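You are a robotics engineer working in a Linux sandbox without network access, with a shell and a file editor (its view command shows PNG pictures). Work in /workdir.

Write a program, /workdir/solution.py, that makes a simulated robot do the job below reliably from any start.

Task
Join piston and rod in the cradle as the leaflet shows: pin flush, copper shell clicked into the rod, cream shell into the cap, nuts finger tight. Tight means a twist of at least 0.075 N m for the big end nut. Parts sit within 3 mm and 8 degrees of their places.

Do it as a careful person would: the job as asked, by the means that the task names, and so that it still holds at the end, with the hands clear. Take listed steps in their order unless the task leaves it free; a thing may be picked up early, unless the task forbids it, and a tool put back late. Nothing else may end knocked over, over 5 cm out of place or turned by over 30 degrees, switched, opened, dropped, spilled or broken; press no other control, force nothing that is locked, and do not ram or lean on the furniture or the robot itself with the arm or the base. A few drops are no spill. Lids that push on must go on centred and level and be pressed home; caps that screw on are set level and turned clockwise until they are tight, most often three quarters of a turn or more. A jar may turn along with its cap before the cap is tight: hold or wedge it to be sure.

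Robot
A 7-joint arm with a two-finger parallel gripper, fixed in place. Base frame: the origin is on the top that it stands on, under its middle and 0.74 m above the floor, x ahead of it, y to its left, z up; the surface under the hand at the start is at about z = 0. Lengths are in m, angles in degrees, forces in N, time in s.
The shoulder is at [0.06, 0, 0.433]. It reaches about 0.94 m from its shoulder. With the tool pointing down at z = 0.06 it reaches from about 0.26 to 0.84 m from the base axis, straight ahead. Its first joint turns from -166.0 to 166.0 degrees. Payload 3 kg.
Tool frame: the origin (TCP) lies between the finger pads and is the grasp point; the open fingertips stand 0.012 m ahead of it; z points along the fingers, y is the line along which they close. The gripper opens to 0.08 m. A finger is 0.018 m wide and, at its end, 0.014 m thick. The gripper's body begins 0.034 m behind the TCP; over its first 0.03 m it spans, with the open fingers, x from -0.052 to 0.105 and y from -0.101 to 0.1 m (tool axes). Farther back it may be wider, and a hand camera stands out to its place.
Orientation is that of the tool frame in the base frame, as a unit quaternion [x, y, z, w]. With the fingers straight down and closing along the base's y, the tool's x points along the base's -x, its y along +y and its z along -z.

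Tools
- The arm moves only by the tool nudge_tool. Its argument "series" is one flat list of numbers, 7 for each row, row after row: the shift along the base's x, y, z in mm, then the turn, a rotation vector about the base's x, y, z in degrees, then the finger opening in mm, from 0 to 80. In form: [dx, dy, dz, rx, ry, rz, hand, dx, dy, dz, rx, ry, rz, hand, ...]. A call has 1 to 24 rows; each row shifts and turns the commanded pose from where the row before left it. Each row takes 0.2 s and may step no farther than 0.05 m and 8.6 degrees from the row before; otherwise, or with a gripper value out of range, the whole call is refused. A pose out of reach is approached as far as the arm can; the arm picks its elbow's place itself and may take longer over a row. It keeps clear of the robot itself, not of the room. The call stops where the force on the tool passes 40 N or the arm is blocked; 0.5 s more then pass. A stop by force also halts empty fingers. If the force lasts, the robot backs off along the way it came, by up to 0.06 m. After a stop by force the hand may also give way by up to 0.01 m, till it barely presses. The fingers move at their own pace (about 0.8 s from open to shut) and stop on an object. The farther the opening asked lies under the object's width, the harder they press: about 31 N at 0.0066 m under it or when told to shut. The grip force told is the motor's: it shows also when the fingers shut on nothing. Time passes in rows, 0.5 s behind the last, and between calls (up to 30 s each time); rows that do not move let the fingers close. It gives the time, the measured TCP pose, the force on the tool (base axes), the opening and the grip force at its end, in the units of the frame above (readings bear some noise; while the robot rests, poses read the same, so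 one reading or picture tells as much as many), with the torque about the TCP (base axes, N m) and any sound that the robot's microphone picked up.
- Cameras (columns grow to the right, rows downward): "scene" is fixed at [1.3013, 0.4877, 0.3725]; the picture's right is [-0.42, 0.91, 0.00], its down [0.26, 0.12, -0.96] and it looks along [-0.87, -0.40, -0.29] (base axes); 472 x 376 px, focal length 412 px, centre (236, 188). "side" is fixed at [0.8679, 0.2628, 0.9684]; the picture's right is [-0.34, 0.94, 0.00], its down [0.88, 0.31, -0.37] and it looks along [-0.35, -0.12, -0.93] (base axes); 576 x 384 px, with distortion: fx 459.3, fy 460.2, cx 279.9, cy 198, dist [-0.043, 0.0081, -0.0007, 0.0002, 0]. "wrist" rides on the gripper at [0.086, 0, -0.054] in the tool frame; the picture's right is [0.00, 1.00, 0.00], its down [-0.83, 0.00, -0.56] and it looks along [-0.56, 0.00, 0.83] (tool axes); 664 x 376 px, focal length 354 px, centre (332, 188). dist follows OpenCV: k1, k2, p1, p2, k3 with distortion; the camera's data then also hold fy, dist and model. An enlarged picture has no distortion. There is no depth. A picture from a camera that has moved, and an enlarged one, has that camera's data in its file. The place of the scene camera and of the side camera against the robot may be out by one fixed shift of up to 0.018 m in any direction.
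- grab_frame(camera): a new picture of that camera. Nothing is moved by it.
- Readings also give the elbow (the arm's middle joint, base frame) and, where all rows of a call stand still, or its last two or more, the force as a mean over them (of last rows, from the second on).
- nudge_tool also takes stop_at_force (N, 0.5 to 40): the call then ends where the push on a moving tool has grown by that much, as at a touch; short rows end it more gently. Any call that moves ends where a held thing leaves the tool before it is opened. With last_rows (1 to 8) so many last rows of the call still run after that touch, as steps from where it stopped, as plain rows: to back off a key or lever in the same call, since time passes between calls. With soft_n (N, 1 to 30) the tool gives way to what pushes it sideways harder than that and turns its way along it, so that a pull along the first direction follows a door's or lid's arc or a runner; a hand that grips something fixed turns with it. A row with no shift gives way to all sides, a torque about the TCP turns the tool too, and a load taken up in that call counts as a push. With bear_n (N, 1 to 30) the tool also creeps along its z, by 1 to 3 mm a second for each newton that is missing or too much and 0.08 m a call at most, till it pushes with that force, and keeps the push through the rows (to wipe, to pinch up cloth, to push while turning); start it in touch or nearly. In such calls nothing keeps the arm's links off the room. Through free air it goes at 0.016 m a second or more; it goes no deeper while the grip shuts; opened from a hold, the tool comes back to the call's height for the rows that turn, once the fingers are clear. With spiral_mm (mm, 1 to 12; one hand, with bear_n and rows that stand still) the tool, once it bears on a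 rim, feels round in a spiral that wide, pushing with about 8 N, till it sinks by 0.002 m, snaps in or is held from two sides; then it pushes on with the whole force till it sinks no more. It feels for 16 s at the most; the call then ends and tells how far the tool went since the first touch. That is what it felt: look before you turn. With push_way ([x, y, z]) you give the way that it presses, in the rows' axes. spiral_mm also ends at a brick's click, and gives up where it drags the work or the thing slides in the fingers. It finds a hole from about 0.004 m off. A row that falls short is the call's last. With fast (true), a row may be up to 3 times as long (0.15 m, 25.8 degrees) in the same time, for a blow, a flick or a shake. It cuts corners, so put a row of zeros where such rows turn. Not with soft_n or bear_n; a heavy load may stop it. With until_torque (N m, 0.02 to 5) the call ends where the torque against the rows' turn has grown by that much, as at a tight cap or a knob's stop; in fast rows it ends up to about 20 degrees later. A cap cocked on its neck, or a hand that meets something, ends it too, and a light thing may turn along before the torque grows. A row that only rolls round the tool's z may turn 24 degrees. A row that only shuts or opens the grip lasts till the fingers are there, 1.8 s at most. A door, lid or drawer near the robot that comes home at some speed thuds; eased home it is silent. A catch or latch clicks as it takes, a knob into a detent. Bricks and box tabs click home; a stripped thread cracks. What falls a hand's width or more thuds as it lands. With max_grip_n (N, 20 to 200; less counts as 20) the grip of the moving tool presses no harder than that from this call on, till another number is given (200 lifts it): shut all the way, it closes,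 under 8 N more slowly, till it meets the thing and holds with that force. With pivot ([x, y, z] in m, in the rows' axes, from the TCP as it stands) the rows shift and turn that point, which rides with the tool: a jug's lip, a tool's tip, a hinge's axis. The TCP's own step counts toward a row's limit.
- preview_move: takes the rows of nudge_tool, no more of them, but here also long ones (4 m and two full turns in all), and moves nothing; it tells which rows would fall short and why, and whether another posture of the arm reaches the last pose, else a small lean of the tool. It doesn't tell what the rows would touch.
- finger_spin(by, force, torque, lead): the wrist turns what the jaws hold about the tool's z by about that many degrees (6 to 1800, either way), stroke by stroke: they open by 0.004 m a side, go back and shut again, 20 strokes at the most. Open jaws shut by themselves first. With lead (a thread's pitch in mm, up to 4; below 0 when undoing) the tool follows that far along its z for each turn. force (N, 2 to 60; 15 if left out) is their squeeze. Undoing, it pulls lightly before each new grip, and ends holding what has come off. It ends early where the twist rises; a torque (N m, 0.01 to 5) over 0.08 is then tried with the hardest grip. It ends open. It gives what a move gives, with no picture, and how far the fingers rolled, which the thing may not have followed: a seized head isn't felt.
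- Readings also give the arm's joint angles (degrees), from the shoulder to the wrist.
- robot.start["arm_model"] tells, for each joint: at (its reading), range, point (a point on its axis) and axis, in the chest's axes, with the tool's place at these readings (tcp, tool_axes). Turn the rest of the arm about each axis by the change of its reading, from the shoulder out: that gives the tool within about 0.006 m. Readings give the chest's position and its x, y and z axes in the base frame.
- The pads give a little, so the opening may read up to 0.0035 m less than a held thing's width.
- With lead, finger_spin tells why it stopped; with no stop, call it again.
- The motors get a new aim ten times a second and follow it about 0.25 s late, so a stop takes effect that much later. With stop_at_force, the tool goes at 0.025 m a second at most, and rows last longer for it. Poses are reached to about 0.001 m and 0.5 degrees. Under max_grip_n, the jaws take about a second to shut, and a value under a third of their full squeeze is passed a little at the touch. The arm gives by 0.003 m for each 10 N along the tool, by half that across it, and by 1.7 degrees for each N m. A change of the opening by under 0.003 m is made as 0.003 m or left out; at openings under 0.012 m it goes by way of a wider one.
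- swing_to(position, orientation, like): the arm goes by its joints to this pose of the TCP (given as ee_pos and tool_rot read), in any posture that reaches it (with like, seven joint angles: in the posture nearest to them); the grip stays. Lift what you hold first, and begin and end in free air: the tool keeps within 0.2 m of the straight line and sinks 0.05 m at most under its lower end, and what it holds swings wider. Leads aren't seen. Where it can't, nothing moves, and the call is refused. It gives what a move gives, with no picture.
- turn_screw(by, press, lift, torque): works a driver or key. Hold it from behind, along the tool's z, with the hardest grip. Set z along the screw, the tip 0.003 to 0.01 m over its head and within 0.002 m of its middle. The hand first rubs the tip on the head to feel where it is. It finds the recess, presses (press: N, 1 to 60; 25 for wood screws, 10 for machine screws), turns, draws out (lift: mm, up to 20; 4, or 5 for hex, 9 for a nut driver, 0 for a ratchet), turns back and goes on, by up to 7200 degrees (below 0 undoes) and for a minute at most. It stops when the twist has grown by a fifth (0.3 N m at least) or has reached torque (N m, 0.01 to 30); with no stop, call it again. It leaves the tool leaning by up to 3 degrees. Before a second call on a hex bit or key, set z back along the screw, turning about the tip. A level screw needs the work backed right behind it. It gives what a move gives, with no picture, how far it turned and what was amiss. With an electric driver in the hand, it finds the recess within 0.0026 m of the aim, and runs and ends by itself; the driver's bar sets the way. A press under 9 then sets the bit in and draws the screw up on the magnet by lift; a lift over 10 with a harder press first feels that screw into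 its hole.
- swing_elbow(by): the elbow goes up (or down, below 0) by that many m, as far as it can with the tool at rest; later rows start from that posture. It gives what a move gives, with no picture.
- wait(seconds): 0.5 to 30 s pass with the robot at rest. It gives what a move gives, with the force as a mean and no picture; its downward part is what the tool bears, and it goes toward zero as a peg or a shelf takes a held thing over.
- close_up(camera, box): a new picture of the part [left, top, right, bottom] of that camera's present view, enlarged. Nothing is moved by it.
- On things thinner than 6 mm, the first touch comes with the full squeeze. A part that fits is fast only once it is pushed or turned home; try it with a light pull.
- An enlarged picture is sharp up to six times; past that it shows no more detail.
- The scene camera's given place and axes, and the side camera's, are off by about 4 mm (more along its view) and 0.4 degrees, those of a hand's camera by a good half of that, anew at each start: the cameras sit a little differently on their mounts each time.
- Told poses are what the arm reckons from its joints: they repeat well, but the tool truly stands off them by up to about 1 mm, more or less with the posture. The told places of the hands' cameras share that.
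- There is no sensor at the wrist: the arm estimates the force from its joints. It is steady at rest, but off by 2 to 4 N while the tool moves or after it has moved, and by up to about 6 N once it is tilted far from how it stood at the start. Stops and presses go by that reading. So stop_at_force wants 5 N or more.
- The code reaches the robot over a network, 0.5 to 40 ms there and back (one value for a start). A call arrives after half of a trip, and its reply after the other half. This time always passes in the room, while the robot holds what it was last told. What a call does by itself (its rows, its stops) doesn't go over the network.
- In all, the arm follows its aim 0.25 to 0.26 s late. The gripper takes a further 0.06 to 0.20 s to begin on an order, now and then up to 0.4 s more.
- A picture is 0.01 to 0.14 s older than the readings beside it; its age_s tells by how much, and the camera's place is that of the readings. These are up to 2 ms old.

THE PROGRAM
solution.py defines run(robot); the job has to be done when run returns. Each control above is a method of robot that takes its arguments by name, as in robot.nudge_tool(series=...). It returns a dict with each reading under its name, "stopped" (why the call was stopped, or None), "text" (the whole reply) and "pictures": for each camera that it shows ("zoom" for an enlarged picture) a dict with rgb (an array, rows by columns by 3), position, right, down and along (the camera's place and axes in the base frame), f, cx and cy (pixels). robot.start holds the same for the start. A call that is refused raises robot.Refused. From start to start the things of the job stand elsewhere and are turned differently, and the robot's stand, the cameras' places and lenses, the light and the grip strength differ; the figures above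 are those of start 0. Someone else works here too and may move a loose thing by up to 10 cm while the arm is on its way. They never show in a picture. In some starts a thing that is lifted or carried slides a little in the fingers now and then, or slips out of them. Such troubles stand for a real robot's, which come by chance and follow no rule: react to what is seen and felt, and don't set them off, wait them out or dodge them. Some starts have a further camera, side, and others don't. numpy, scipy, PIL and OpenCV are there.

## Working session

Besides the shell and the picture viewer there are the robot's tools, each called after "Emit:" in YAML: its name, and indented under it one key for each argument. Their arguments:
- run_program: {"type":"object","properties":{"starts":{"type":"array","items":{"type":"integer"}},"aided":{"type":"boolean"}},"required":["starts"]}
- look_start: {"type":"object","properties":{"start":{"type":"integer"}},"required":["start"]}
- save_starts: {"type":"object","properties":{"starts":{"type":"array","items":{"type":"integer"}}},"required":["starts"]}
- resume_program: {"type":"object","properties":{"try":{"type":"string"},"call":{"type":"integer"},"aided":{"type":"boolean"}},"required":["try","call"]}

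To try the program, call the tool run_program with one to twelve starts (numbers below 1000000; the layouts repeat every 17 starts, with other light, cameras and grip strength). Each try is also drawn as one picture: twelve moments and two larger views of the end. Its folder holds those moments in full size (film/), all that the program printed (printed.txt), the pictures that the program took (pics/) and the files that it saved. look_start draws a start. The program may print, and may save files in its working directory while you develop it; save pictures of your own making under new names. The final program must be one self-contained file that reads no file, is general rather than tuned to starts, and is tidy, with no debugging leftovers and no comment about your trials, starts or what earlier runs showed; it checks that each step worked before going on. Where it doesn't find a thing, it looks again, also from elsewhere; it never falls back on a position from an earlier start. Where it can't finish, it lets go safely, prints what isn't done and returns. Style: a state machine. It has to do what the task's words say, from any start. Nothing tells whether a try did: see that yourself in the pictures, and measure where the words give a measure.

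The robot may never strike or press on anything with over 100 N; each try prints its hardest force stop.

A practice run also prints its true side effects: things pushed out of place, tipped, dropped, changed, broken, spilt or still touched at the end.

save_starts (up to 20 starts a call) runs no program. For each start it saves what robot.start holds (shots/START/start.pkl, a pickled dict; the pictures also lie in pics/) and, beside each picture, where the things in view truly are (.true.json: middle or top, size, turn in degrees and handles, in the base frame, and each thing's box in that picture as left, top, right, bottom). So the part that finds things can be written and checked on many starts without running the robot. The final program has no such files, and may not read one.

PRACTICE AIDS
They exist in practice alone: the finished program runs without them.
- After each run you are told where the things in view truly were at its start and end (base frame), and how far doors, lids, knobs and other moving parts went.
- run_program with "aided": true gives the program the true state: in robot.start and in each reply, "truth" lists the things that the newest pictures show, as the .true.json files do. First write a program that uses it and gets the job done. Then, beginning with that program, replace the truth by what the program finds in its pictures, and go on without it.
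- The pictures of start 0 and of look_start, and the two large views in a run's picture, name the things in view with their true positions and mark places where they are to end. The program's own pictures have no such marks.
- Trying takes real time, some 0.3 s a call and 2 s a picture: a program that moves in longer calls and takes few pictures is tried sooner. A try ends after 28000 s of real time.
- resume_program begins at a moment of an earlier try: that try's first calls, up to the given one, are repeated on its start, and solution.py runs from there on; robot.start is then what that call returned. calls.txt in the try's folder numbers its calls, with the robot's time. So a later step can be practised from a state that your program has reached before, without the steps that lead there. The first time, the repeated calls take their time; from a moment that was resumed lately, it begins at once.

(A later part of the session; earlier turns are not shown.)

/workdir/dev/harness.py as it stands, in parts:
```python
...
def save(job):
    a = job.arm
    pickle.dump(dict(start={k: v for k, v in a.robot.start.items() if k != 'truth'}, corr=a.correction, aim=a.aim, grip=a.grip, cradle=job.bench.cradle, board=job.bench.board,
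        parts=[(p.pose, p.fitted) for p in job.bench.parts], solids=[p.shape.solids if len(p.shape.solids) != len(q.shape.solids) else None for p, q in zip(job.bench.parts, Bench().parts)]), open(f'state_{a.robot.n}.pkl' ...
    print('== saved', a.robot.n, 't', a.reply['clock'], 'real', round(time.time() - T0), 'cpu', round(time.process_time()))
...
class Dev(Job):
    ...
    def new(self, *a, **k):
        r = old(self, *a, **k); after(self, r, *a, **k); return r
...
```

```bash
cd /workdir; grep -n "^plan\|Setback\|measure rod\|track rod\|#" runs/047_start0/log.txt | sed -n '/let go for/,$p' | grep -v "0.00\? *-\?0.00\? *-\?0.0" | cut -c1-200 | head -70
```

```text
118:Setback: the rod was let go for practice.
122:  track rod [444, 446] 0.78/295 moved [-0.06  0.03 -0.03] [ 0.05  0.05 -0.03] sway [-0.08 -0.12  0.01]
123:  track rod [444, 446] 0.78/294 moved [-0.02  0.01 -0.01] [ 0.   -0.   -0.02] sway [-0.07 -0.12  0.01]
124:  measure rod [444, 446] 0.78/294 [-55.42  -8.49  65.38] up [-0.73  0.   -0.69] moved [0.11 0.41 0.51]
126:  track rod [448, 451] 0.77/294 moved [-0.03  0.02 -0.05] [-0.01 -0.02  0.06] sway [-0.04  0.04 -0.01]
127:  track rod [448, 451] 0.78/295 moved [-0.    0.   -0.01] [0. 0. 0.] sway [-0.04  0.04 -0.01]
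128:  measure rod [448, 451] 0.78/295 [-55.3   -8.15  65.13] up [-0.73 -0.   -0.69] moved [-0.15  0.33 -0.26]
129:plan StandRod rod cost 4.4 w25.8 skew (0, 0, 0) tilt -46 > 88 [  19.   24.  -12.  155.  123.   49. -175.] [ 32.  61.  -1.  79. -17. 127. -15.]
130:  track rod [456] 0.69/115 moved [ 0.37  0.55 -0.52] [-0.01 -0.   -0.07] sway [-0. -0. -0.]
131:  track rod [482] 0.62/71 moved [ 1.77 -0.49  2.55] [0.02 0.48 0.06] sway [-0.1   0.15 -0.01]
132:  track rod [484] 0.62/72 moved [ 0.07 -0.02 -0.64] [ 0.1  -0.36 -0.01] sway [0.03 0.07 0.02]
133: #486 nudge_tool [  0.    0.  -27.5  -0.   -0.    0. ] g0 {'stop_at_force': 6} [456.8 176.  153.4] F [-0.5, -6.3, -2.7] T [0.0, -0.21, -0.68] o25.6/31.1  stopped in row 4: FORCE's line, as far alo
135:  track rod [488] 0.62/70 moved [-0.02  0.1  -0.02] [-0.14 -0.14  0.07] sway [-0.02  0.13 -0.04]
136: #490 nudge_tool [  0.    0.  -27.5  -0.   -0.    0. ] g0 {'stop_at_force': 6} [456.5 175.4 153.6] F [-0.4, -6.8, -4.7] T [0.07, -0.16, -0.67] o25.6/30.6  stopped in row 4: FORCE's line, as far al
138:  track rod [492] 0.62/70 moved [ 0.17  0.02 -0.08] [0.   0.06 0.04] sway [ 0.04  0.05 -0.05]
139: #494 nudge_tool [  0.    0.  -27.5  -0.   -0.    0. ] g0 {'stop_at_force': 6} [456.5 175.8 153.1] F [-0.7, -5.5, -2.6] T [0.0, -0.14, -0.46] o25.6/31.2  stopped in row 4: FORCE's line, as far alo
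141:  track rod [496] 0.61/69 moved [-0.21  0.02  0.26] [ 0.08 -0.18  0.03] sway [-0.04  0.09  0.01]
142: #498 nudge_tool [  0.    0.  -27.5  -0.   -0.    0. ] g0 {'stop_at_force': 6} [457.  176.2 153.1] F [-0.8, -5.8, -2.6] T [-0.02, -0.28, -0.66] o25.6/30.9  stopped in row 4: FORCE's line, as far a
144:  track rod [500] 0.63/74 moved [-0.07  0.03  0.08] [-0.01  0.1   0.04] sway [-0.03  0.09  0.  ]
145: #502 nudge_tool [  0.    0.  -27.5  -0.   -0.    0. ] g0 {'stop_at_force': 6} [456.1 175.7 153.8] F [-0.6, -5.2, -4.5] T [0.0, -0.17, -0.72] o25.6/31.2  stopped in row 4: FORCE's line, as far alo
147:  track rod [505] 0.65/78 moved [ 0.02  0.02 -0.01] [ 0.1  -0.27 -0.01] sway [ 0.01  0.06 -0.03]
148: #508 nudge_tool [  0.    0.  -27.5  -0.    0.    0. ] g0 {'stop_at_force': 6} [457.7 177.  153. ] F [-0.2, -6.0, -2.2] T [0.19, -0.11, -0.75] o25.6/31.0  stopped in row 3: FORCE's line, as far al
150:  track rod [510] 0.63/73 moved [-0.14 -0.    0.07] [-0.05  0.02  0.03] sway [-0.01  0.07  0.01]
151: #512 nudge_tool [  0.    0.  -27.5  -0.   -0.    0. ] g0 {'stop_at_force': 6} [455.4 174.7 153.4] F [-1.6, -6.1, -5.4] T [-0.03, -0.09, -0.77] o25.6/30.9  stopped in row 4: FORCE's line, as far a
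153:  track rod [515] 0.65/80 moved [ 0.39  0.08 -0.23] [-0.1  -0.64  0.02] sway [-0.04  0.14  0.05]
154: #518 nudge_tool [  0.    0.  -27.5  -0.   -0.    0. ] g0 {'stop_at_force': 6} [458.4 178.  153.4] F [-1.6, -6.3, -3.7] T [0.09, -0.17, -0.56] o25.6/31.2  stopped in row 4: FORCE's line, as far al
156:  track rod [520] 0.62/71 moved [-0.22  0.05  0.07] [-0.   -0.06  0.05] sway [-0.03  0.14  0.01]
157: #523 nudge_tool [  0.    0.  -27.5  -0.   -0.    0. ] g0 {'stop_at_force': 6} [456.4 175.9 152.9] F [-0.8, -5.6, -3.5] T [0.06, -0.22, -0.62] o25.6/30.9  stopped in row 4: FORCE's line, as far al
159:  track rod [525] 0.62/70 moved [ 0.01 -0.11  0.39] [0.03 0.01 0.02] sway [ 0.09  0.   -0.04]
160: #527 nudge_tool [  0.    0.  -27.5  -0.   -0.    0. ] g0 {'stop_at_force': 6} [457.1 176.1 153.3] F [-1.5, -5.5, -4.3] T [0.19, -0.13, -0.63] o25.6/30.9  stopped in row 4: FORCE's line, as far al
162:  track rod [530] 0.64/77 moved [ 0.07  0.06 -0.07] [-0.07 -0.01  0.05] sway [-0.04  0.13  0.02]
163: #533 nudge_tool [  0.    0.  -27.5   0.   -0.    0. ] g0 {'stop_at_force': 6} [456.4 176.5 153.4] F [-1.5, -5.5, -4.3] T [0.06, -0.19, -0.52] o25.6/30.8  stopped in row 4: FORCE's line, as far al
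165:  track rod [535] 0.67/85 moved [-0.09 -0.18 -0.04] [ 0.06 -0.1  -0.03] sway [ 0.13  0.03 -0.01]
166: #537 nudge_tool [  0.    0.  -27.5  -0.    0.    0. ] g0 {'stop_at_force': 6} [456.3 176.3 153.2] F [-0.3, -5.4, -1.8] T [0.06, -0.03, -0.61] o25.6/31.0  stopped in row 4: FORCE's line, as far al
168:  track rod [540] 0.65/78 moved [ 0.18 -0.07 -0.06] [-0.    0.29 -0.02] sway [ 0.16  0.1  -0.09]
169: #542 nudge_tool [  0.    0.  -27.5  -0.   -0.    0. ] g0 {'stop_at_force': 6} [456.4 175.3 152.9] F [-0.5, -5.1, -4.8] T [0.02, -0.1, -0.63] o25.6/30.9  stopped in row 4: FORCE's line, as far alo
171:  track rod [545] 0.64/76 moved [-0.13  0.05 -0.  ] [-0.02 -0.06 -0.01] sway [-0.04  0.16  0.01]
172: #547 nudge_tool [  0.    0.  -27.5   0.   -0.   -0. ] g0 {'stop_at_force': 6} [457.4 176.7 153.2] F [-1.1, -5.7, -3.5] T [-0.03, -0.16, -0.66] o25.6/31.0  stopped in row 4: FORCE's line, as far a
174:  track rod [549] 0.66/81 moved [ 0.24  0.18 -0.03] [-0.11  0.11  0.04] sway [-0.05  0.23 -0.05]
175: #551 nudge_tool [  0.    0.  -27.5  -0.   -0.   -0. ] g0 {'stop_at_force': 6} [456.7 176.3 153.1] F [-1.2, -5.9, -0.6] T [0.17, -0.28, -0.57] o25.6/30.9  stopped in row 4: FORCE's line, as far al
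177:  track rod [554] 0.65/80 moved [-0.33 -0.09  0.1 ] [ 0.08  0.06 -0.03] sway [ 0.04  0.03 -0.  ]
178: #556 nudge_tool [  0.    0.  -27.5  -0.   -0.    0. ] g0 {'stop_at_force': 6} [457.  176.8 153.2] F [-1.4, -5.8, -2.3] T [0.02, -0.22, -0.5] o25.6/31.2  stopped in row 4: FORCE's line, as far alo
180:  track rod [558] 0.66/80 moved [-0.05 -0.    0.23] [-0.    0.04 -0.01] sway [-0.05  0.02  0.03]
181: #560 nudge_tool [  0.    0.  -27.5  -0.   -0.   -0. ] g0 {'stop_at_force': 6} [456.1 175.4 153.3] F [-1.1, -4.5, -4.0] T [-0.13, -0.13, -0.55] o25.6/31.0  stopped in row 4: FORCE's line, as far a
183:  track rod [563] 0.65/78 moved [-0.06 -0.01 -0.1 ] [0.01 0.02 0.  ] sway [ 0.02  0.05 -0.01]
184: #565 nudge_tool [  0.    0.  -27.5  -0.    0.   -0. ] g0 {'stop_at_force': 6} [458.1 177.3 153.1] F [-0.7, -6.0, -2.3] T [0.08, -0.36, -0.7] o25.6/30.6  stopped in row 3: FORCE's line, as far alo
186:  track rod [567] 0.65/77 moved [ 0.11  0.05 -0.04] [-0.03  0.24  0.  ] sway [ 0.01  0.06 -0.04]
187: #569 nudge_tool [  0.    0.  -27.5   0.    0.   -0. ] g0 {'stop_at_force': 6} [456.8 175.5 153.3] F [-1.0, -5.5, -2.1] T [0.1, -0.2, -0.63] o25.6/31.0  stopped in row 3: FORCE's line, as far alon
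189:  track rod [572] 0.63/74 moved [-0.13  0.05  0.06] [ 0.03 -0.03  0.01] sway [-0.06  0.08  0.03]
190: #574 nudge_tool [  0.    0.  -27.5   0.   -0.    0. ] g0 {'stop_at_force': 6} [457.2 177.  153.6] F [-0.9, -5.2, -3.8] T [0.14, -0.19, -0.6] o25.6/30.6  stopped in row 3: FORCE's line, as far alo
192:  track rod [576] 0.61/68 moved [ 0.   -0.11  0.01] [ 0.08  0.09 -0.03] sway [ 0.1   0.05 -0.05]
193: #579 nudge_tool [  0.    0.  -27.5   0.   -0.    0. ] g0 {'stop_at_force': 6} [455.8 174.6 152.9] F [-1.1, -4.6, -4.3] T [-0.06, -0.19, -0.58] o25.6/31.3  stopped in row 4: FORCE's line, as far a
195:  track rod [581] 0.61/69 moved [-0.02  0.13 -0.19] [-0.08 -0.12  0.02] sway [-0.05  0.1   0.01]
196: #583 nudge_tool [  0.    0.  -27.5  -0.   -0.   -0. ] g0 {'stop_at_force': 6} [457.1 176.4 153.2] F [-1.4, -5.5, -2.5] T [0.07, -0.12, -0.59] o25.6/30.8  stopped in row 4: FORCE's line, as far al
198:  track rod [585] 0.62/70 moved [0.1  0.01 0.09] [ 0.    0.02 -0.  ] sway [ 0.05 -0.01 -0.06]
199: #587 nudge_tool [  0.    0.  -27.5   0.    0.    0. ] g0 {'stop_at_force': 6} [455.9 174.6 153.1] F [-1.6, -6.1, -3.3] T [0.04, -0.33, -0.63] o25.6/31.2  stopped in row 4: FORCE's line, as far al
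201:  track rod [590] 0.63/74 moved [ 0.24 -0.09  0.07] [ 0.04 -0.09 -0.02] sway [ 0.11  0.12 -0.04]
202: #592 nudge_tool [  0.    0.  -27.5  -0.   -0.    0. ] g0 {'stop_at_force': 6} [458.1 177.  153.2] F [-1.9, -6.3, -2.1] T [0.19, -0.24, -0.56] o25.6/30.7  stopped in row 3: FORCE's line, as far al
204:  track rod [594] 0.65/79 moved [-0.49 -0.01  0.02] [-0.03 -0.09  0.03] sway [ 0.03  0.03 -0.06]
205: #596 nudge_tool [  0.    0.  -27.5   0.    0.    0. ] g0 {'stop_at_force': 6} [455.3 175.2 153.8] F [-0.6, -5.2, -3.8] T [0.2, -0.41, -0.64] o25.6/31.1  stopped in row 3: FORCE's line, as far alo
207:  track rod [598] 0.66/82 moved [-0.04 -0.    0.25] [ 0.07 -0.23  0.03] sway [ 0.09  0.09 -0.1 ]
208: #600 nudge_tool [  0.    0.  -27.5  -0.   -0.    0. ] g0 {'stop_at_force': 6} [457.9 177.4 152.9] F [-1.0, -5.3, -2.5] T [0.13, -0.14, -0.52] o25.6/31.1  stopped in row 3: FORCE's line, as far al
210:  track rod [602] 0.61/69 moved [-0.86  0.15  0.26] [-0.06 -0.42  0.05] sway [ 0.02 -0.05 -0.17]
211: #605 nudge_tool [  0.    0.  -27.5  -0.   -0.    0. ] g0 {'stop_at_force': 6} [454.7 174.2 153.1] F [-0.3, -5.3, -2.2] T [0.26, -0.29, -0.65] o25.6/31.2  stopped in row 2: FORCE's line, as far al
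213:  track rod [607] 0.26/-25 moved [ 0.99  0.44 -2.03] [-0.07 -3.22 -0.02] sway [ 0.09  0.03 -0.07]
214:Setback: the rod has shifted in the fingers.
215: #627 nudge_tool [  0.    0.  -30.3   0.    0.    0. ] g0 {'stop_at_force': 5} [417.4 131.2  75.8] F [-0.4, 0.4, -1.0] T [-0.22, 0.01, -0.02] o25.6/31.2  stopped in row 13: FORCE's line, as far al
220:  track rod [637, 640] 0.65/201 moved [ 0.21  0.52 -3.15] [0.11 0.01 0.02] sway [ 0.15 -0.02 -0.09]
221:  track rod [637, 640] 0.65/196 moved [ 0.28  0.41 -3.07] [0.02 0.01 0.01] sway [ 0.15 -0.03 -0.08]
222:  measure rod [637, 640] 0.65/196 [-52.17  -8.41  67.  ] up [-0.69 -0.   -0.69] moved [ 1.46  0.1  -0.72]
```

```bash
cd /workdir && python3 - <<'E'
from PIL import Image
ims=[Image.open(f'runs/047_start{k}/film.png').crop((640,618,1280,982)).resize((480,273)) for k in (2,13,0,7,11,16)]
o=Image.new('RGB',(1440,546))
for i,im in enumerate(ims): o.paste(im,(480*(i%3),273*(i//3)))
o.save('/tmp/m.png')
E
```

```text
(no output)
```

View /tmp/m.png

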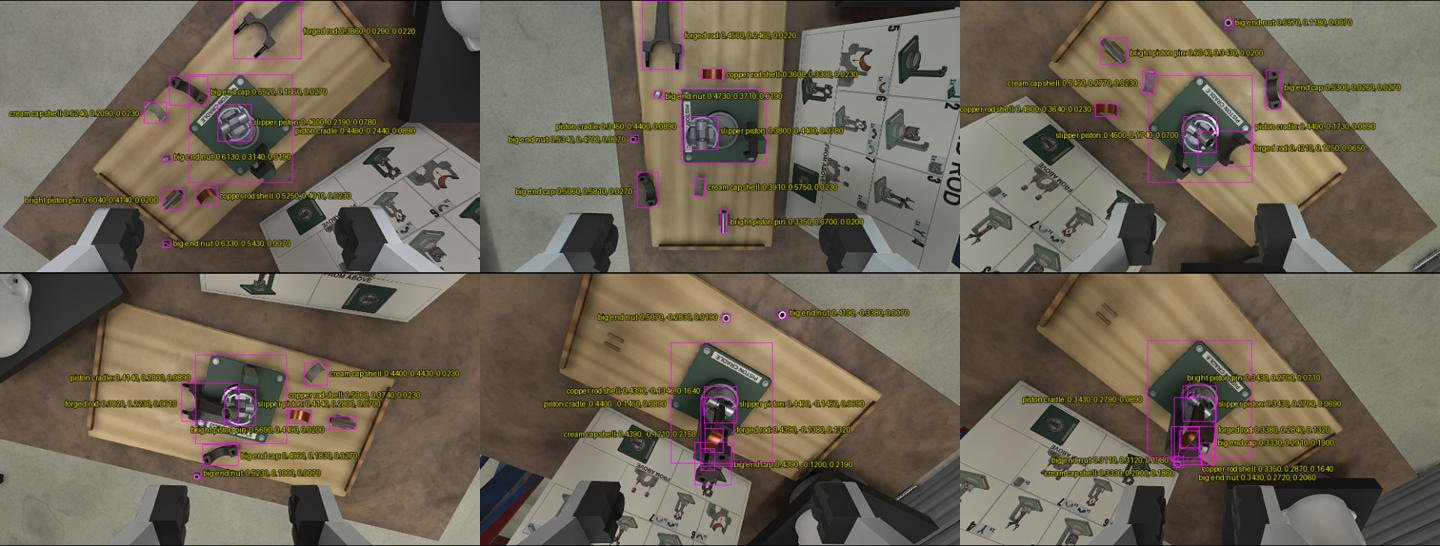

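```bash
cd /workdir && grep -h "^inspect piston" runs/0{28,29,30,31,37,39,40,41,44,47}_*/log.txt | tr -d '[]' | awk '{printf "%s ", $8} END {print ""}'; grep -h "^inspect piston" runs/0{28,29,30,31,37,39,40,41,44,47}_*/log.txt | tr -d '[]' | awk '{printf "%.1f/%.1f ", sqrt($3*$3+$4*$4+$5*$5), sqrt($6*$6+$7*$7)} END {print ""}'; grep -n -B8 -A6 "passed its limit" runs/047_start11/log.txt | cut -c1-230; grep -n "^plan\|Setback" runs/047_start7/log.txt runs/047_start16/log.txt runs/047_start11/log.txt | cut -c6-150
```

```text
0.23 0.57 -1.91 0.13 -0.59 0.07 -0.55 0.32 -0.52 -0.02 -1.55 0.16 -1.16 0.22 -0.54 -0.1 -0.51 0.02 -0.38 -0.49 -0.86 -0.15 -0.62 -0.68 -0.01 -0.67 -0.17 -0.94 0.26 -0.11 -0.3 0.14 -0.82 0.07 -0.77 0.26 -0.34 -0.12 -0.22 0.08 -0.51 -0.26 -0.37 -0.58 -0.89 -0.21 -0.98 0.04 -1.03 0.17 -0.01 -0.66 0.51 -0.81 -1.15 -0.52 -0.21 0.12 -0.97 0.21 -0.83 -0.04 0.03 -1.74 -0.43 0.12 -1.12 -0.77 -0.92 0.29 -0.22 0.58 -0.51 0.05 -1.37 -0.04 -0.66 -0.11 -0.2 0.05 0.12 -0.99 -0.02 -1.06 -0.42 -0.98 -0.01 -1.18 0.04 -0.51 -0.1 0.5 0.57 -0.88 -0.09 -1.1 -0.22 -0.07 -1.58 0.27 -0.71 -0.18 -1.63 0.13 -0.46 -0.25 -0.76 0.26 -0.64 0.17 -1.96 0.54 -1.4 -0.12 -0.93 0.18 -0.65 -0.31 -0.44 -0.08 -0.21 0.03 0.16 -0.34 -0.21 0.35 0.92 -0.05 0.21 0.09 0.16 0.17 -0.41 -0.09 -0.06 
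0.4/0.1 0.6/0.1 0.5/0.0 0.3/0.2 0.7/0.1 0.6/0.1 0.7/0.1 0.4/0.1 0.6/0.1 0.5/0.2 0.6/0.1 0.6/0.2 0.7/0.1 0.5/0.1 0.5/0.1 0.4/0.1 0.6/0.1 0.6/0.1 0.5/0.2 0.5/0.2 0.6/0.1 0.3/0.1 0.7/0.1 0.5/0.1 0.5/0.1 0.8/0.2 0.6/0.1 0.9/0.1 0.7/0.2 0.6/0.2 0.8/0.2 0.5/0.1 0.6/0.1 0.6/0.1 0.9/0.1 0.5/0.1 0.6/0.1 0.8/0.1 0.7/0.1 0.4/0.2 0.6/0.2 0.6/0.2 0.9/0.0 0.4/0.1 0.7/0.1 0.5/0.2 0.7/0.1 0.4/0.2 0.5/0.1 0.7/0.2 0.6/0.0 0.7/0.1 0.5/0.3 0.5/0.3 0.6/0.2 0.5/0.2 0.5/0.2 0.4/0.1 0.6/0.0 0.6/0.0 0.7/0.1 0.5/0.2 0.5/0.1 0.7/0.1 4.4/8.1 0.6/0.1 0.6/0.1 0.5/0.1 0.5/0.2 0.5/0.1 0.6/0.2 0.2/0.0 0.3/0.3 0.6/0.1 0.7/0.0 0.7/0.1 0.7/0.2 0.5/0.2 0.5/0.2 0.4/0.2 0.6/0.1 0.7/0.0 0.5/0.2 0.8/0.2 0.4/0.2 0.8/0.1 0.4/0.1 0.4/0.1 0.6/0.2 0.8/0.2 0.4/0.1 0.6/0.1 0.7/0.1 0.9/0.2 0.9/0.3 0.5/0.2 5.3/8.2 0.5/0.1 0.6/0.1 0.4/0.1 0.7/0.1 0.5/0.0 0.5/0.1 0.4/0.1 0.5/0.0 0.6/0.1 0.6/0.1 0.7/0.1 1.0/0.3 0.5/0.1 0.6/0.1 0.4/0.2 0.7/0.1 0.5/0.0 0.7/0.1 0.3/0.2 0.5/0.1 0.5/0.1 0.6/0.1 0.6/0.1 0.6/0.0 0.7/0.1 0.6/0.1 0.5/0.2 0.6/0.1 0.5/0.1 0.6/0.1 0.6/0.0 0.8/0.3 0.8/0.1 0.4/0.2 0.6/0.2 0.6/0.2 0.6/0.1 0.7/0.2 
75-  measure piston [244, 247] 0.78/228 [-210.07    5.01   35.98] up [-0. -0.  1.] moved [-0.15 -0.01  0.22]
76-  track piston [250] 0.74/69 moved [ 0.27  0.12 -0.1 ] [-0.14 -0.04  0.12] sway [-0. -0.  0.]
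77-Setback: the piston was let go for practice.
78-  cradle fit 269 0.80/241 [0.26 0.04]
79-  cradle fit 269 0.80/241 [0.26 0.04]
80-== saved 269 t 411.6 real 638 cpu 141
81-  measure failed the piston is not where it seemed to be 304 [-283.33  137.55   49.38]
82-  measure failed the piston is not where it seemed to be 342 [ 67.32 -45.81  51.89]
83: #345 swing_to   [ 371.2 -145.1  112.6] F [1.3, -0.1, 0.7] T [-0.04, 0.1, 0.14] o75.0/0.2 [-17, 19, -5, 154, 61, 20, -161] the force on the tool passed its limit at 40 N (the readings are from after the stop); the commanded pos
84:  measure failed the arm was held up: the force on the tool passed its limit at 40 N (the readings are from after the stop); the commanded pose is now the measured one 345 [-69.97   6.77  49.05]
85-  measure failed the piston is not where it seemed to be 385 [-24.2  -21.24  60.46]
86-  measure failed the piston is not where it seemed to be 437 [-245.72  119.17   50.52]
87-Setback: the piston is nowhere to be seen.
88-  track piston [443, 445] 0.07/-137 moved [ 0.3   0.05 -0.21] [0.04 1.63 0.06] sway [ 0.13 -0.23  0.19]
89-Setback: the piston is not in its place.
90-  cradle fit 450 0.79/236 [0.46 0.13]
047_start7/log.txt:78:Setback: the piston was let go for practice.
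047_start7/log.txt:90:plan SeatPiston piston cost 2.2 w54 skew (0, 0, 0) tilt 24 > -28 [ 27.  33.  -2. 124.  27.  44.  51.] [  31.   30.   -2.  1
047_start7/log.txt:102:Setback: the rod was let go for practice.
047_start7/log.txt:113:plan LayDown rod cost 6.1 w25.8 skew (0, 0, 0) tilt -17 > 22 [  82.   30.  -32.  147.  128.   16. -119.] [ 21.  29. -10. 1
047_start7/log.txt:126:Setback: the rod was let go for practice.
047_start7/log.txt:137:plan StandRod rod cost 6.3 w25.8 skew (0, 0, 0) tilt -45 > 80 [  40.   25.  -13.  159.  151.   51. -176.] [ 40.  60.  -0. 
047_start7/log.txt:225:Setback: the rod has shifted in the fingers.
047_start7/log.txt:233:plan StandRod rod cost 7.1 w25.8 skew (0, 0, 0) tilt 46 > -80 [ 24.  25.   1. 158. 152.  48.  -3.] [  26.   62.   18.   74
047_start7/log.txt:236:Setback: the rod has shifted in the fingers.
047_start7/log.txt:244:plan StandRod rod cost 9.2 w25.8 skew (0, 0, 0) tilt -43 > 84 [  48.   25.  -17.  157.  153.   47. -173.] [-40.  48.  48. 
047_start7/log.txt:247:Setback: the rod has shifted in the fingers.
047_start7/log.txt:255:plan StandRod rod cost 12.0 w25.8 skew (0, 0, 0) tilt 44 > -84 [ 31.  24.  -4. 157. 153.  46.   1.] [ 128.   76.  -51.  15
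047_start7/log.txt:257:Setback: the arm finds no way to its goal.
047_start7/log.txt:265:plan StandRod rod cost 14.0 w25.8 skew (0, 0, 0) tilt -49 > 80 [  37.   26.  -10.  158.  153.   54. -178.] [ 40.  60.  -0.
047_start7/log.txt:268:Setback: the rod has shifted in the fingers.
047_start7/log.txt:276:plan StandRod rod cost 13.7 w25.8 skew (0, 0, 0) tilt 53 > -76 [  7.  29.  12. 158. 149.  55. -11.] [  26.   59.   18.   7
047_start7/log.txt:279:Setback: the rod has shifted in the fingers.
047_start7/log.txt:287:plan StandRod rod cost 15.3 w25.8 skew (0, 0, 0) tilt -47 > 84 [  42.   25.  -13.  157.  152.   51. -175.] [-40.  48.  48.
047_start7/log.txt:378:Setback: the rod has shifted in the fingers.
047_start7/log.txt:387:Setback: the rod is not where it seemed to be.
047_start7/log.txt:398:plan StandRod rod cost 18.9 w25.8 skew (0, 0, 0) tilt 45 > -84 [ 29.  24.  -2. 157. 152.  46.   0.] [ 128.   76.  -51.  15
047_start7/log.txt:400:Setback: the arm finds no way to its goal.
047_start16/log.txt:76:Setback: the piston was let go for practice.
047_start16/log.txt:89:plan SeatPiston piston cost 2.4 w54 skew (0, 0, 0) tilt 21 > -24 [ 43.  24. -10. 144.  67.  27.   9.] [  43.   24.   -6.  
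047_start16/log.txt:101:Setback: the rod was let go for practice.
047_start16/log.txt:112:plan LayDown rod cost 7.6 w25.8 skew (0, 0, 0) tilt -12 > 22 [  89.   27.  -31.  154.  128.   15. -123.] [ 20.  26.  -6. 
047_start16/log.txt:125:Setback: the rod was let go for practice.
047_start16/log.txt:136:plan StandRod rod cost 5.5 w25.8 skew (0, 0, 0) tilt -37 > 88 [  55.   22.  -18.  163.  150.   43. -175.] [ 43.  57.   0.
047_start16/log.txt:153:Setback: the pin was let go for practice.
047_start16/log.txt:165:plan InsertPin pin cost 0.9 w16 skew (0, 0, 0) tilt -20 > -20 [  31.   50.   13.  101.  -10.   51. -167.] [  28.   39.   
047_start16/log.txt:180:plan LayDown copper shell cost 3.5 w43 skew (0, 0, 0) tilt 12 > 12 [ 36.  36.  -8. 129.  17.  28.  -0.] [ 49.  48.   0. 1
047_start16/log.txt:196:plan ClickShell copper shell cost 2.2 w19.6 skew (0, 0, 0) tilt -0 > 7 [ 56.  46.  -6. 111.  10.  24. -78.] [ 43.   2.   
047_start16/log.txt:216:plan ClickShell cream shell cost 0.7 w19.6 skew (0, 0, 0) tilt -0 > 0 [ 53.  44. -14. 118.  28.  21.  31.] [ 53.  40. -21
047_start16/log.txt:234:plan LayDown cap cost 6.4 w74.8 skew (0, 0, 0) tilt -36 > 44 [  15.   55.   14.   90.  -11.   73. -172.] [ 48.  52.  -2. 
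047_start16/log.txt:248:Setback: the cap was let go for practice.
047_start16/log.txt:260:plan FitCap cap cost 2.0 w74.8 skew (0, 0, 0) tilt -22 > 68 [ 87.  63. -41. 102.  27.  36.  92.] [ 48.  35.  -0. 104.   0
047_start16/log.txt:273:plan LayDown first nut cost 4.5 w13.4 skew (0, 0, 0) tilt 20 > 20 [ 58.  40.   3. 119. -29.  37. -24.] [ 51.  48.  -0. 10
047_start16/log.txt:285:plan LayDown first nut cost 8.3 w15 skew (0, 0, 0) tilt -26 > 44 [  39.   52.    3.   95.   18.   54. -151.] [ 21.  51.  
047_start16/log.txt:297:plan RunNut first nut cost 2.1 w13 skew (0, 0, 0) tilt -0 > 8 [ 24.  44.   6. 113. -11.  23. -50.] [ 53.  -3.   0. 155. -
047_start16/log.txt:334:Setback: the second nut was let go for practice.
047_start16/log.txt:348:Setback: the second nut is nowhere to be seen.
047_start16/log.txt:350:Setback: the second nut is not on its stud.
047_start16/log.txt:368:Setback: the second nut is nowhere to be seen.
047_start16/log.txt:370:Setback: the second nut is not on its stud.
047_start16/log.txt:384:Setback: the second nut is nowhere to be seen.
047_start11/log.txt:77:Setback: the piston was let go for practice.
047_start11/log.txt:87:Setback: the piston is nowhere to be seen.
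047_start11/log.txt:89:Setback: the piston is not in its place.
047_start11/log.txt:95:Setback: the piston is nowhere to be seen.
047_start11/log.txt:97:Setback: the piston is not in its place.
047_start11/log.txt:110:plan SeatPiston piston cost 2.6 w54 skew (0, 0, 0) tilt 12 > -28 [ -6.  24. -18. 149.  79.  18.  32.] [ -31.   28.    0. 
047_start11/log.txt:125:Setback: the rod was let go for practice.
047_start11/log.txt:136:plan LayDown rod cost 6.4 w73 skew (0, 0, 0) tilt 41 > 34 [-46.  32.  -5. 151.  84.  43.  -4.] [-55.  36.  -0. 131.   3. 
047_start11/log.txt:148:Setback: the rod was let go for practice.
047_start11/log.txt:160:plan LayDown rod cost 8.8 w73 skew (0, 0, 0) tilt 10 > 10 [  8.  32. -25. 147. 117.  15.  63.] [-24.  33. -21. 145.  47. 
047_start11/log.txt:171:plan StandRod rod cost 3.4 w25.8 skew (0, 0, 0) tilt -10 > 80 [ -93.   34.   25.  148.  -56.   19. -134.] [-14.  52.  -0.
047_start11/log.txt:185:Setback: the pin was let go for practice.
047_start11/log.txt:200:plan InsertPin pin cost 2.4 w16 skew (0, 0, 0) tilt -2 > -32 [ -37.   40.   16.  120.  -23.   25. -156.] [ -34.   46.   2
047_start11/log.txt:218:plan ClickShell copper shell cost 2.4 w19.6 skew (0, 0, 0) tilt -0 > 8 [-21.  43.   2. 117.  -5.  20.   3.] [-27.   2.   
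047_start11/log.txt:237:plan ClickShell cream shell cost 0.6 w19.6 skew (0, 0, 0) tilt 0 > -0 [-31.  55.  -2.  94.   3.  31. -88.] [-24.  39.  10
047_start11/log.txt:255:plan LayDown cap cost 6.6 w74.8 skew (0, 0, 0) tilt 52 > -28 [-20.  70.   1.  64.  16.  96.  16.] [ -27.   50.    2.  100
047_start11/log.txt:258:Setback: the cap has slipped out of the fingers.
047_start11/log.txt:271:Setback: the cap was let go for practice.
047_start11/log.txt:283:Setback: the cap is nowhere to be seen.
```

```bash
cd /workdir && ls && wc -l src/*.py && md5sum solution.py dev/final_045.py
```

```text
build.sh
dev
pics
runs
shots
solution.py
src
start0
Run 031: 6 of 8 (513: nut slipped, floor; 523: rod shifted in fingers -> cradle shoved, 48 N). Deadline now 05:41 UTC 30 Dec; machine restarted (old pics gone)
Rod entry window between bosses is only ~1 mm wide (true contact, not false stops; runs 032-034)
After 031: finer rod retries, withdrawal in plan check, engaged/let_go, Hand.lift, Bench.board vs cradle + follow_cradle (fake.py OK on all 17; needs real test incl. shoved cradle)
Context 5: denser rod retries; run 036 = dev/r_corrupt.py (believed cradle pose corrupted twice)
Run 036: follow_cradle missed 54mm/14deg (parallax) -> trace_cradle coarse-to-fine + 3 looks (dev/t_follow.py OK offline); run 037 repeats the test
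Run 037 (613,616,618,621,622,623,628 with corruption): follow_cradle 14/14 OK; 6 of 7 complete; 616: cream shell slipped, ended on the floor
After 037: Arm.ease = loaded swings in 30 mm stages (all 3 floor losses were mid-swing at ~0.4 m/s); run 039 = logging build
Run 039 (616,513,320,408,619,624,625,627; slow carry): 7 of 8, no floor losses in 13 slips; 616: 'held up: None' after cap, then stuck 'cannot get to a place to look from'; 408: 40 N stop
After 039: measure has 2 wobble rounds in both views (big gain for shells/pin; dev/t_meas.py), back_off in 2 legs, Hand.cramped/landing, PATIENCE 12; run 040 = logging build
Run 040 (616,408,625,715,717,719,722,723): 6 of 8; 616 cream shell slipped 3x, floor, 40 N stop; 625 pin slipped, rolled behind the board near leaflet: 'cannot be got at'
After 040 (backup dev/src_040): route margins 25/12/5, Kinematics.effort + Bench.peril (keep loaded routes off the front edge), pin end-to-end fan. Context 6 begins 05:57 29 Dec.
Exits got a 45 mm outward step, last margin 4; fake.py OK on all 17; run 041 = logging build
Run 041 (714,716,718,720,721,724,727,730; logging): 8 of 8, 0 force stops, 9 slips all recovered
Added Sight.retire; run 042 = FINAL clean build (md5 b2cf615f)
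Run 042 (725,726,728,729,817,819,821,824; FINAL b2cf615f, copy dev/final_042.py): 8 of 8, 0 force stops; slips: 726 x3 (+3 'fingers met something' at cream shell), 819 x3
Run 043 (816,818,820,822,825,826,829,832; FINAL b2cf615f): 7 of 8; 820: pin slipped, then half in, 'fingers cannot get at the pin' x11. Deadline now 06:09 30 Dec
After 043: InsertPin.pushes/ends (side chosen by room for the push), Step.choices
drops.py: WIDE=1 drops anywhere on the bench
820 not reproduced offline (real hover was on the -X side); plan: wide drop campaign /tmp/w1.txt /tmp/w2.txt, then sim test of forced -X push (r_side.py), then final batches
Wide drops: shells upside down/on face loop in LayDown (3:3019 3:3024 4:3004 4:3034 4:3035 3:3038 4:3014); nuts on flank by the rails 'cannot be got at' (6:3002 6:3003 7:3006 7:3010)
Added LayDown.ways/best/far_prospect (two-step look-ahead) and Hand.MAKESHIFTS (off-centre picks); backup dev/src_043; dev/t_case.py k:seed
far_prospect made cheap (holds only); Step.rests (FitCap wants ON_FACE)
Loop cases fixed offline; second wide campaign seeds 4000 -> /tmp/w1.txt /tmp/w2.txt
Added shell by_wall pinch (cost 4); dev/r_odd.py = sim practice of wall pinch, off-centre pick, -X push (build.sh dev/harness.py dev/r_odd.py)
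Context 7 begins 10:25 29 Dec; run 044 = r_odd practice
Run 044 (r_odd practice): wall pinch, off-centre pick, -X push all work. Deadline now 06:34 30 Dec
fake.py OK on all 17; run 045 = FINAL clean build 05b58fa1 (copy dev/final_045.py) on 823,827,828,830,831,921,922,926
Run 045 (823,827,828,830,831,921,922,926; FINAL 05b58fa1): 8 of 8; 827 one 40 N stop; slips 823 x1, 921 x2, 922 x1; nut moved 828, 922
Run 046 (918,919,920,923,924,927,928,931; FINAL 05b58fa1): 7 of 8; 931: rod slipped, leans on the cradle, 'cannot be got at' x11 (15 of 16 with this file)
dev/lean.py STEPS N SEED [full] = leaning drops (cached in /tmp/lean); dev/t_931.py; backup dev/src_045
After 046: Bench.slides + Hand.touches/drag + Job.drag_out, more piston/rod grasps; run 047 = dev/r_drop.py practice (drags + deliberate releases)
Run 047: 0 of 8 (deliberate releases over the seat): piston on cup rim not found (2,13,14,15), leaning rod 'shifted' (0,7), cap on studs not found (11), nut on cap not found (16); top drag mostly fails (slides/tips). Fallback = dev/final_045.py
   251 src/a_geometry.py
    83 src/b_models.py
   285 src/c_vision.py
   317 src/d_arm.py
   209 src/e_bench.py
   240 src/f_sight.py
   248 src/g_hand.py
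   497 src/h_steps.py
   144 src/i_job.py
  2274 total
f48181cb0965ed9f6e70bae3e28958ee  solution.py
05b58fa1f055d430440a4e44670f493b  dev/final_045.py
```

```bash
cd /workdir && diff -r dev/src_045 src; cat build.sh
```

```text
diff -r dev/src_045/e_bench.py src/e_bench.py
79c79,81
<                            fan(shift(z=PIN_HEIGHT) @ ALONG_BORE, 54, [3, 6]), fan(shift(z=32), 62, [0, 5], 0.5))
---
>                            fan(shift(z=PIN_HEIGHT) @ ALONG_BORE, 54, [3, 6]),
>                            [grasp for a in range(-70, 71, 14) for grasp in
>                             fan(shift(z=32) @ turn(z=a), min(62, 69 - abs(a) / 6), [0, 5], 0.5 + abs(a) / 25)])
82c84,85
<                         fan(shift(z=96), 73, [5], 1) + fan(shift(z=40), 22.5, [5], 1.5))
---
>                         fan(shift(z=96), 73, [5], 1) + fan(shift(z=40), 22.5, [5], 1.5)
>                         + fan(shift(z=44) @ ALONG_BORE, 13, [5, 9], 2.5))
177a181,194
> 
>     def slides(self, part, count=12):
>         """The shifts by which a part can slide out into the open, each with its cost."""
>         body, things, slides = part.shape.boxes, self.things(part), []
>         around = self.supports() + things
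>         least = np.minimum(body.gaps(part.pose, around), 1) - 1.5
>         for heading, length in product(range(0, 360, 15), (0.02, 0.04, 0.06)):
>             way = apply(turn(z=heading), length * EX)
>             places, end = [moved(part.pose, share * way) for share in np.linspace(0.1, 1, 10)], part.middle + way
>             if (body.gaps(places, around) > least).all():
>                 low, high = body.gap(places[-1], things)[0], Boxes([[-1, 1, -1, 1, 40, 90]]).gap(pose(end), things)[0]
>                 cost = 4 * np.exp(-low / 15) + 12 * np.exp(-high / 60) + 40 * self.peril(end)
>                 slides.append((cost + ((np.hypot(end[0] - 0.06, end[1]) - 0.48) / 0.2) ** 2, way))
>         return sorted(slides, key=lambda slide: slide[0])[:count]
diff -r dev/src_045/g_hand.py src/g_hand.py
221a222,248
> 
>     def touches(self, part, hosts, count=25):
>         """The best ways (cost, pose on the way, pose at the touch) to set the shut fingertips on top of a part."""
>         corners, tips, paths = apply(part.pose, part.shape.corners), fingertips(0).corners * [1, 0, 1], []
>         tops = corners[corners[:, 2] > corners[:, 2].max() - 1.5 * MM]
>         for top, heading, tilt in product(tops[::len(tops) // 4 + 1], range(0, 360, 20), (-35, -20, 0, 20, 35, 50, 62)):
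>             tool = turn(z=heading) @ turn(y=180 + tilt)
>             inward = 3 * MM * unit((part.middle - top) * [1, 1, 0] + 1e-9)
>             touch = pose(top + inward) @ tool @ pose(-tips[apply(tool, tips)[:, 2].argmin()])
>             paths.append([moved(touch @ shift(z=-25), 6 * MM * EZ), touch])
>         costs = self.costs(paths, [0] * len(paths), [part, *hosts])[0] + [2 + 2 * touch[2, 2] for _, touch in paths]
>         return [(costs[k], *paths[k]) for k in np.argsort(costs)[:count] if np.isfinite(costs[k])]
> 
>     def drag(self, part, hosts):
>         """Slide a part that no grasp can take out into the open, with the shut fingertips on top of it."""
>         arm, options = self.arm, list(product(self.touches(part, hosts), self.bench.slides(part)))
>         if not options:
>             raise Setback(f'the {part.name} cannot be got at')
>         paths = [[start, touch, moved(touch, way)] for (_, start, touch), (_, way) in options]
>         start, touch, end = self.reach(paths, [a[0] + b[0] for a, b in options], 0, [part, *hosts])
>         arm.glide(moved(touch, 6 * MM * EZ))
>         arm.go(moved(touch, -3 * MM * EZ), step=1.5, stop_at_force=5)
>         pressing = moved(arm.pose, -1.2 * MM * EZ)
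>         arm.go(pressing, moved(pressing, (end - touch)[:3, 3]), step=4, stop_at_force=20)
>         part.pose = moved(part.pose, (arm.pose - pressing)[:3, 3] * [1, 1, 0])
>         arm.glide(moved(arm.pose, (start - touch)[:3, 3]))
>         arm.set_grip(60)
diff -r dev/src_045/h_steps.py src/h_steps.py
56c56
<         """Measure what this step needs; returns the step that can be done now, with its plan."""
---
>         """Measure what this step needs; returns the step that can be done now, with its plan if there is one."""
411,413c411
<         plan = self.plan()
<         self.require(plan, 'cannot be got at')
<         return self, plan
---
>         return self, self.plan()
diff -r dev/src_045/i_job.py src/i_job.py
65c65
<         return self.fetch
---
>         return self.fetch if self.plan else self.drag_out
88c88,92
<         return self.fetch
---
>         return self.fetch if self.plan else self.drag_out
> 
>     def drag_out(self):
>         self.hand.drag(self.task.part, self.task.step.near_hosts())
>         return self.choose
#!/bin/bash
cd /workdir
cat src/*.py "$@" > solution.py
cat src/*.py > dev/sol.py
```

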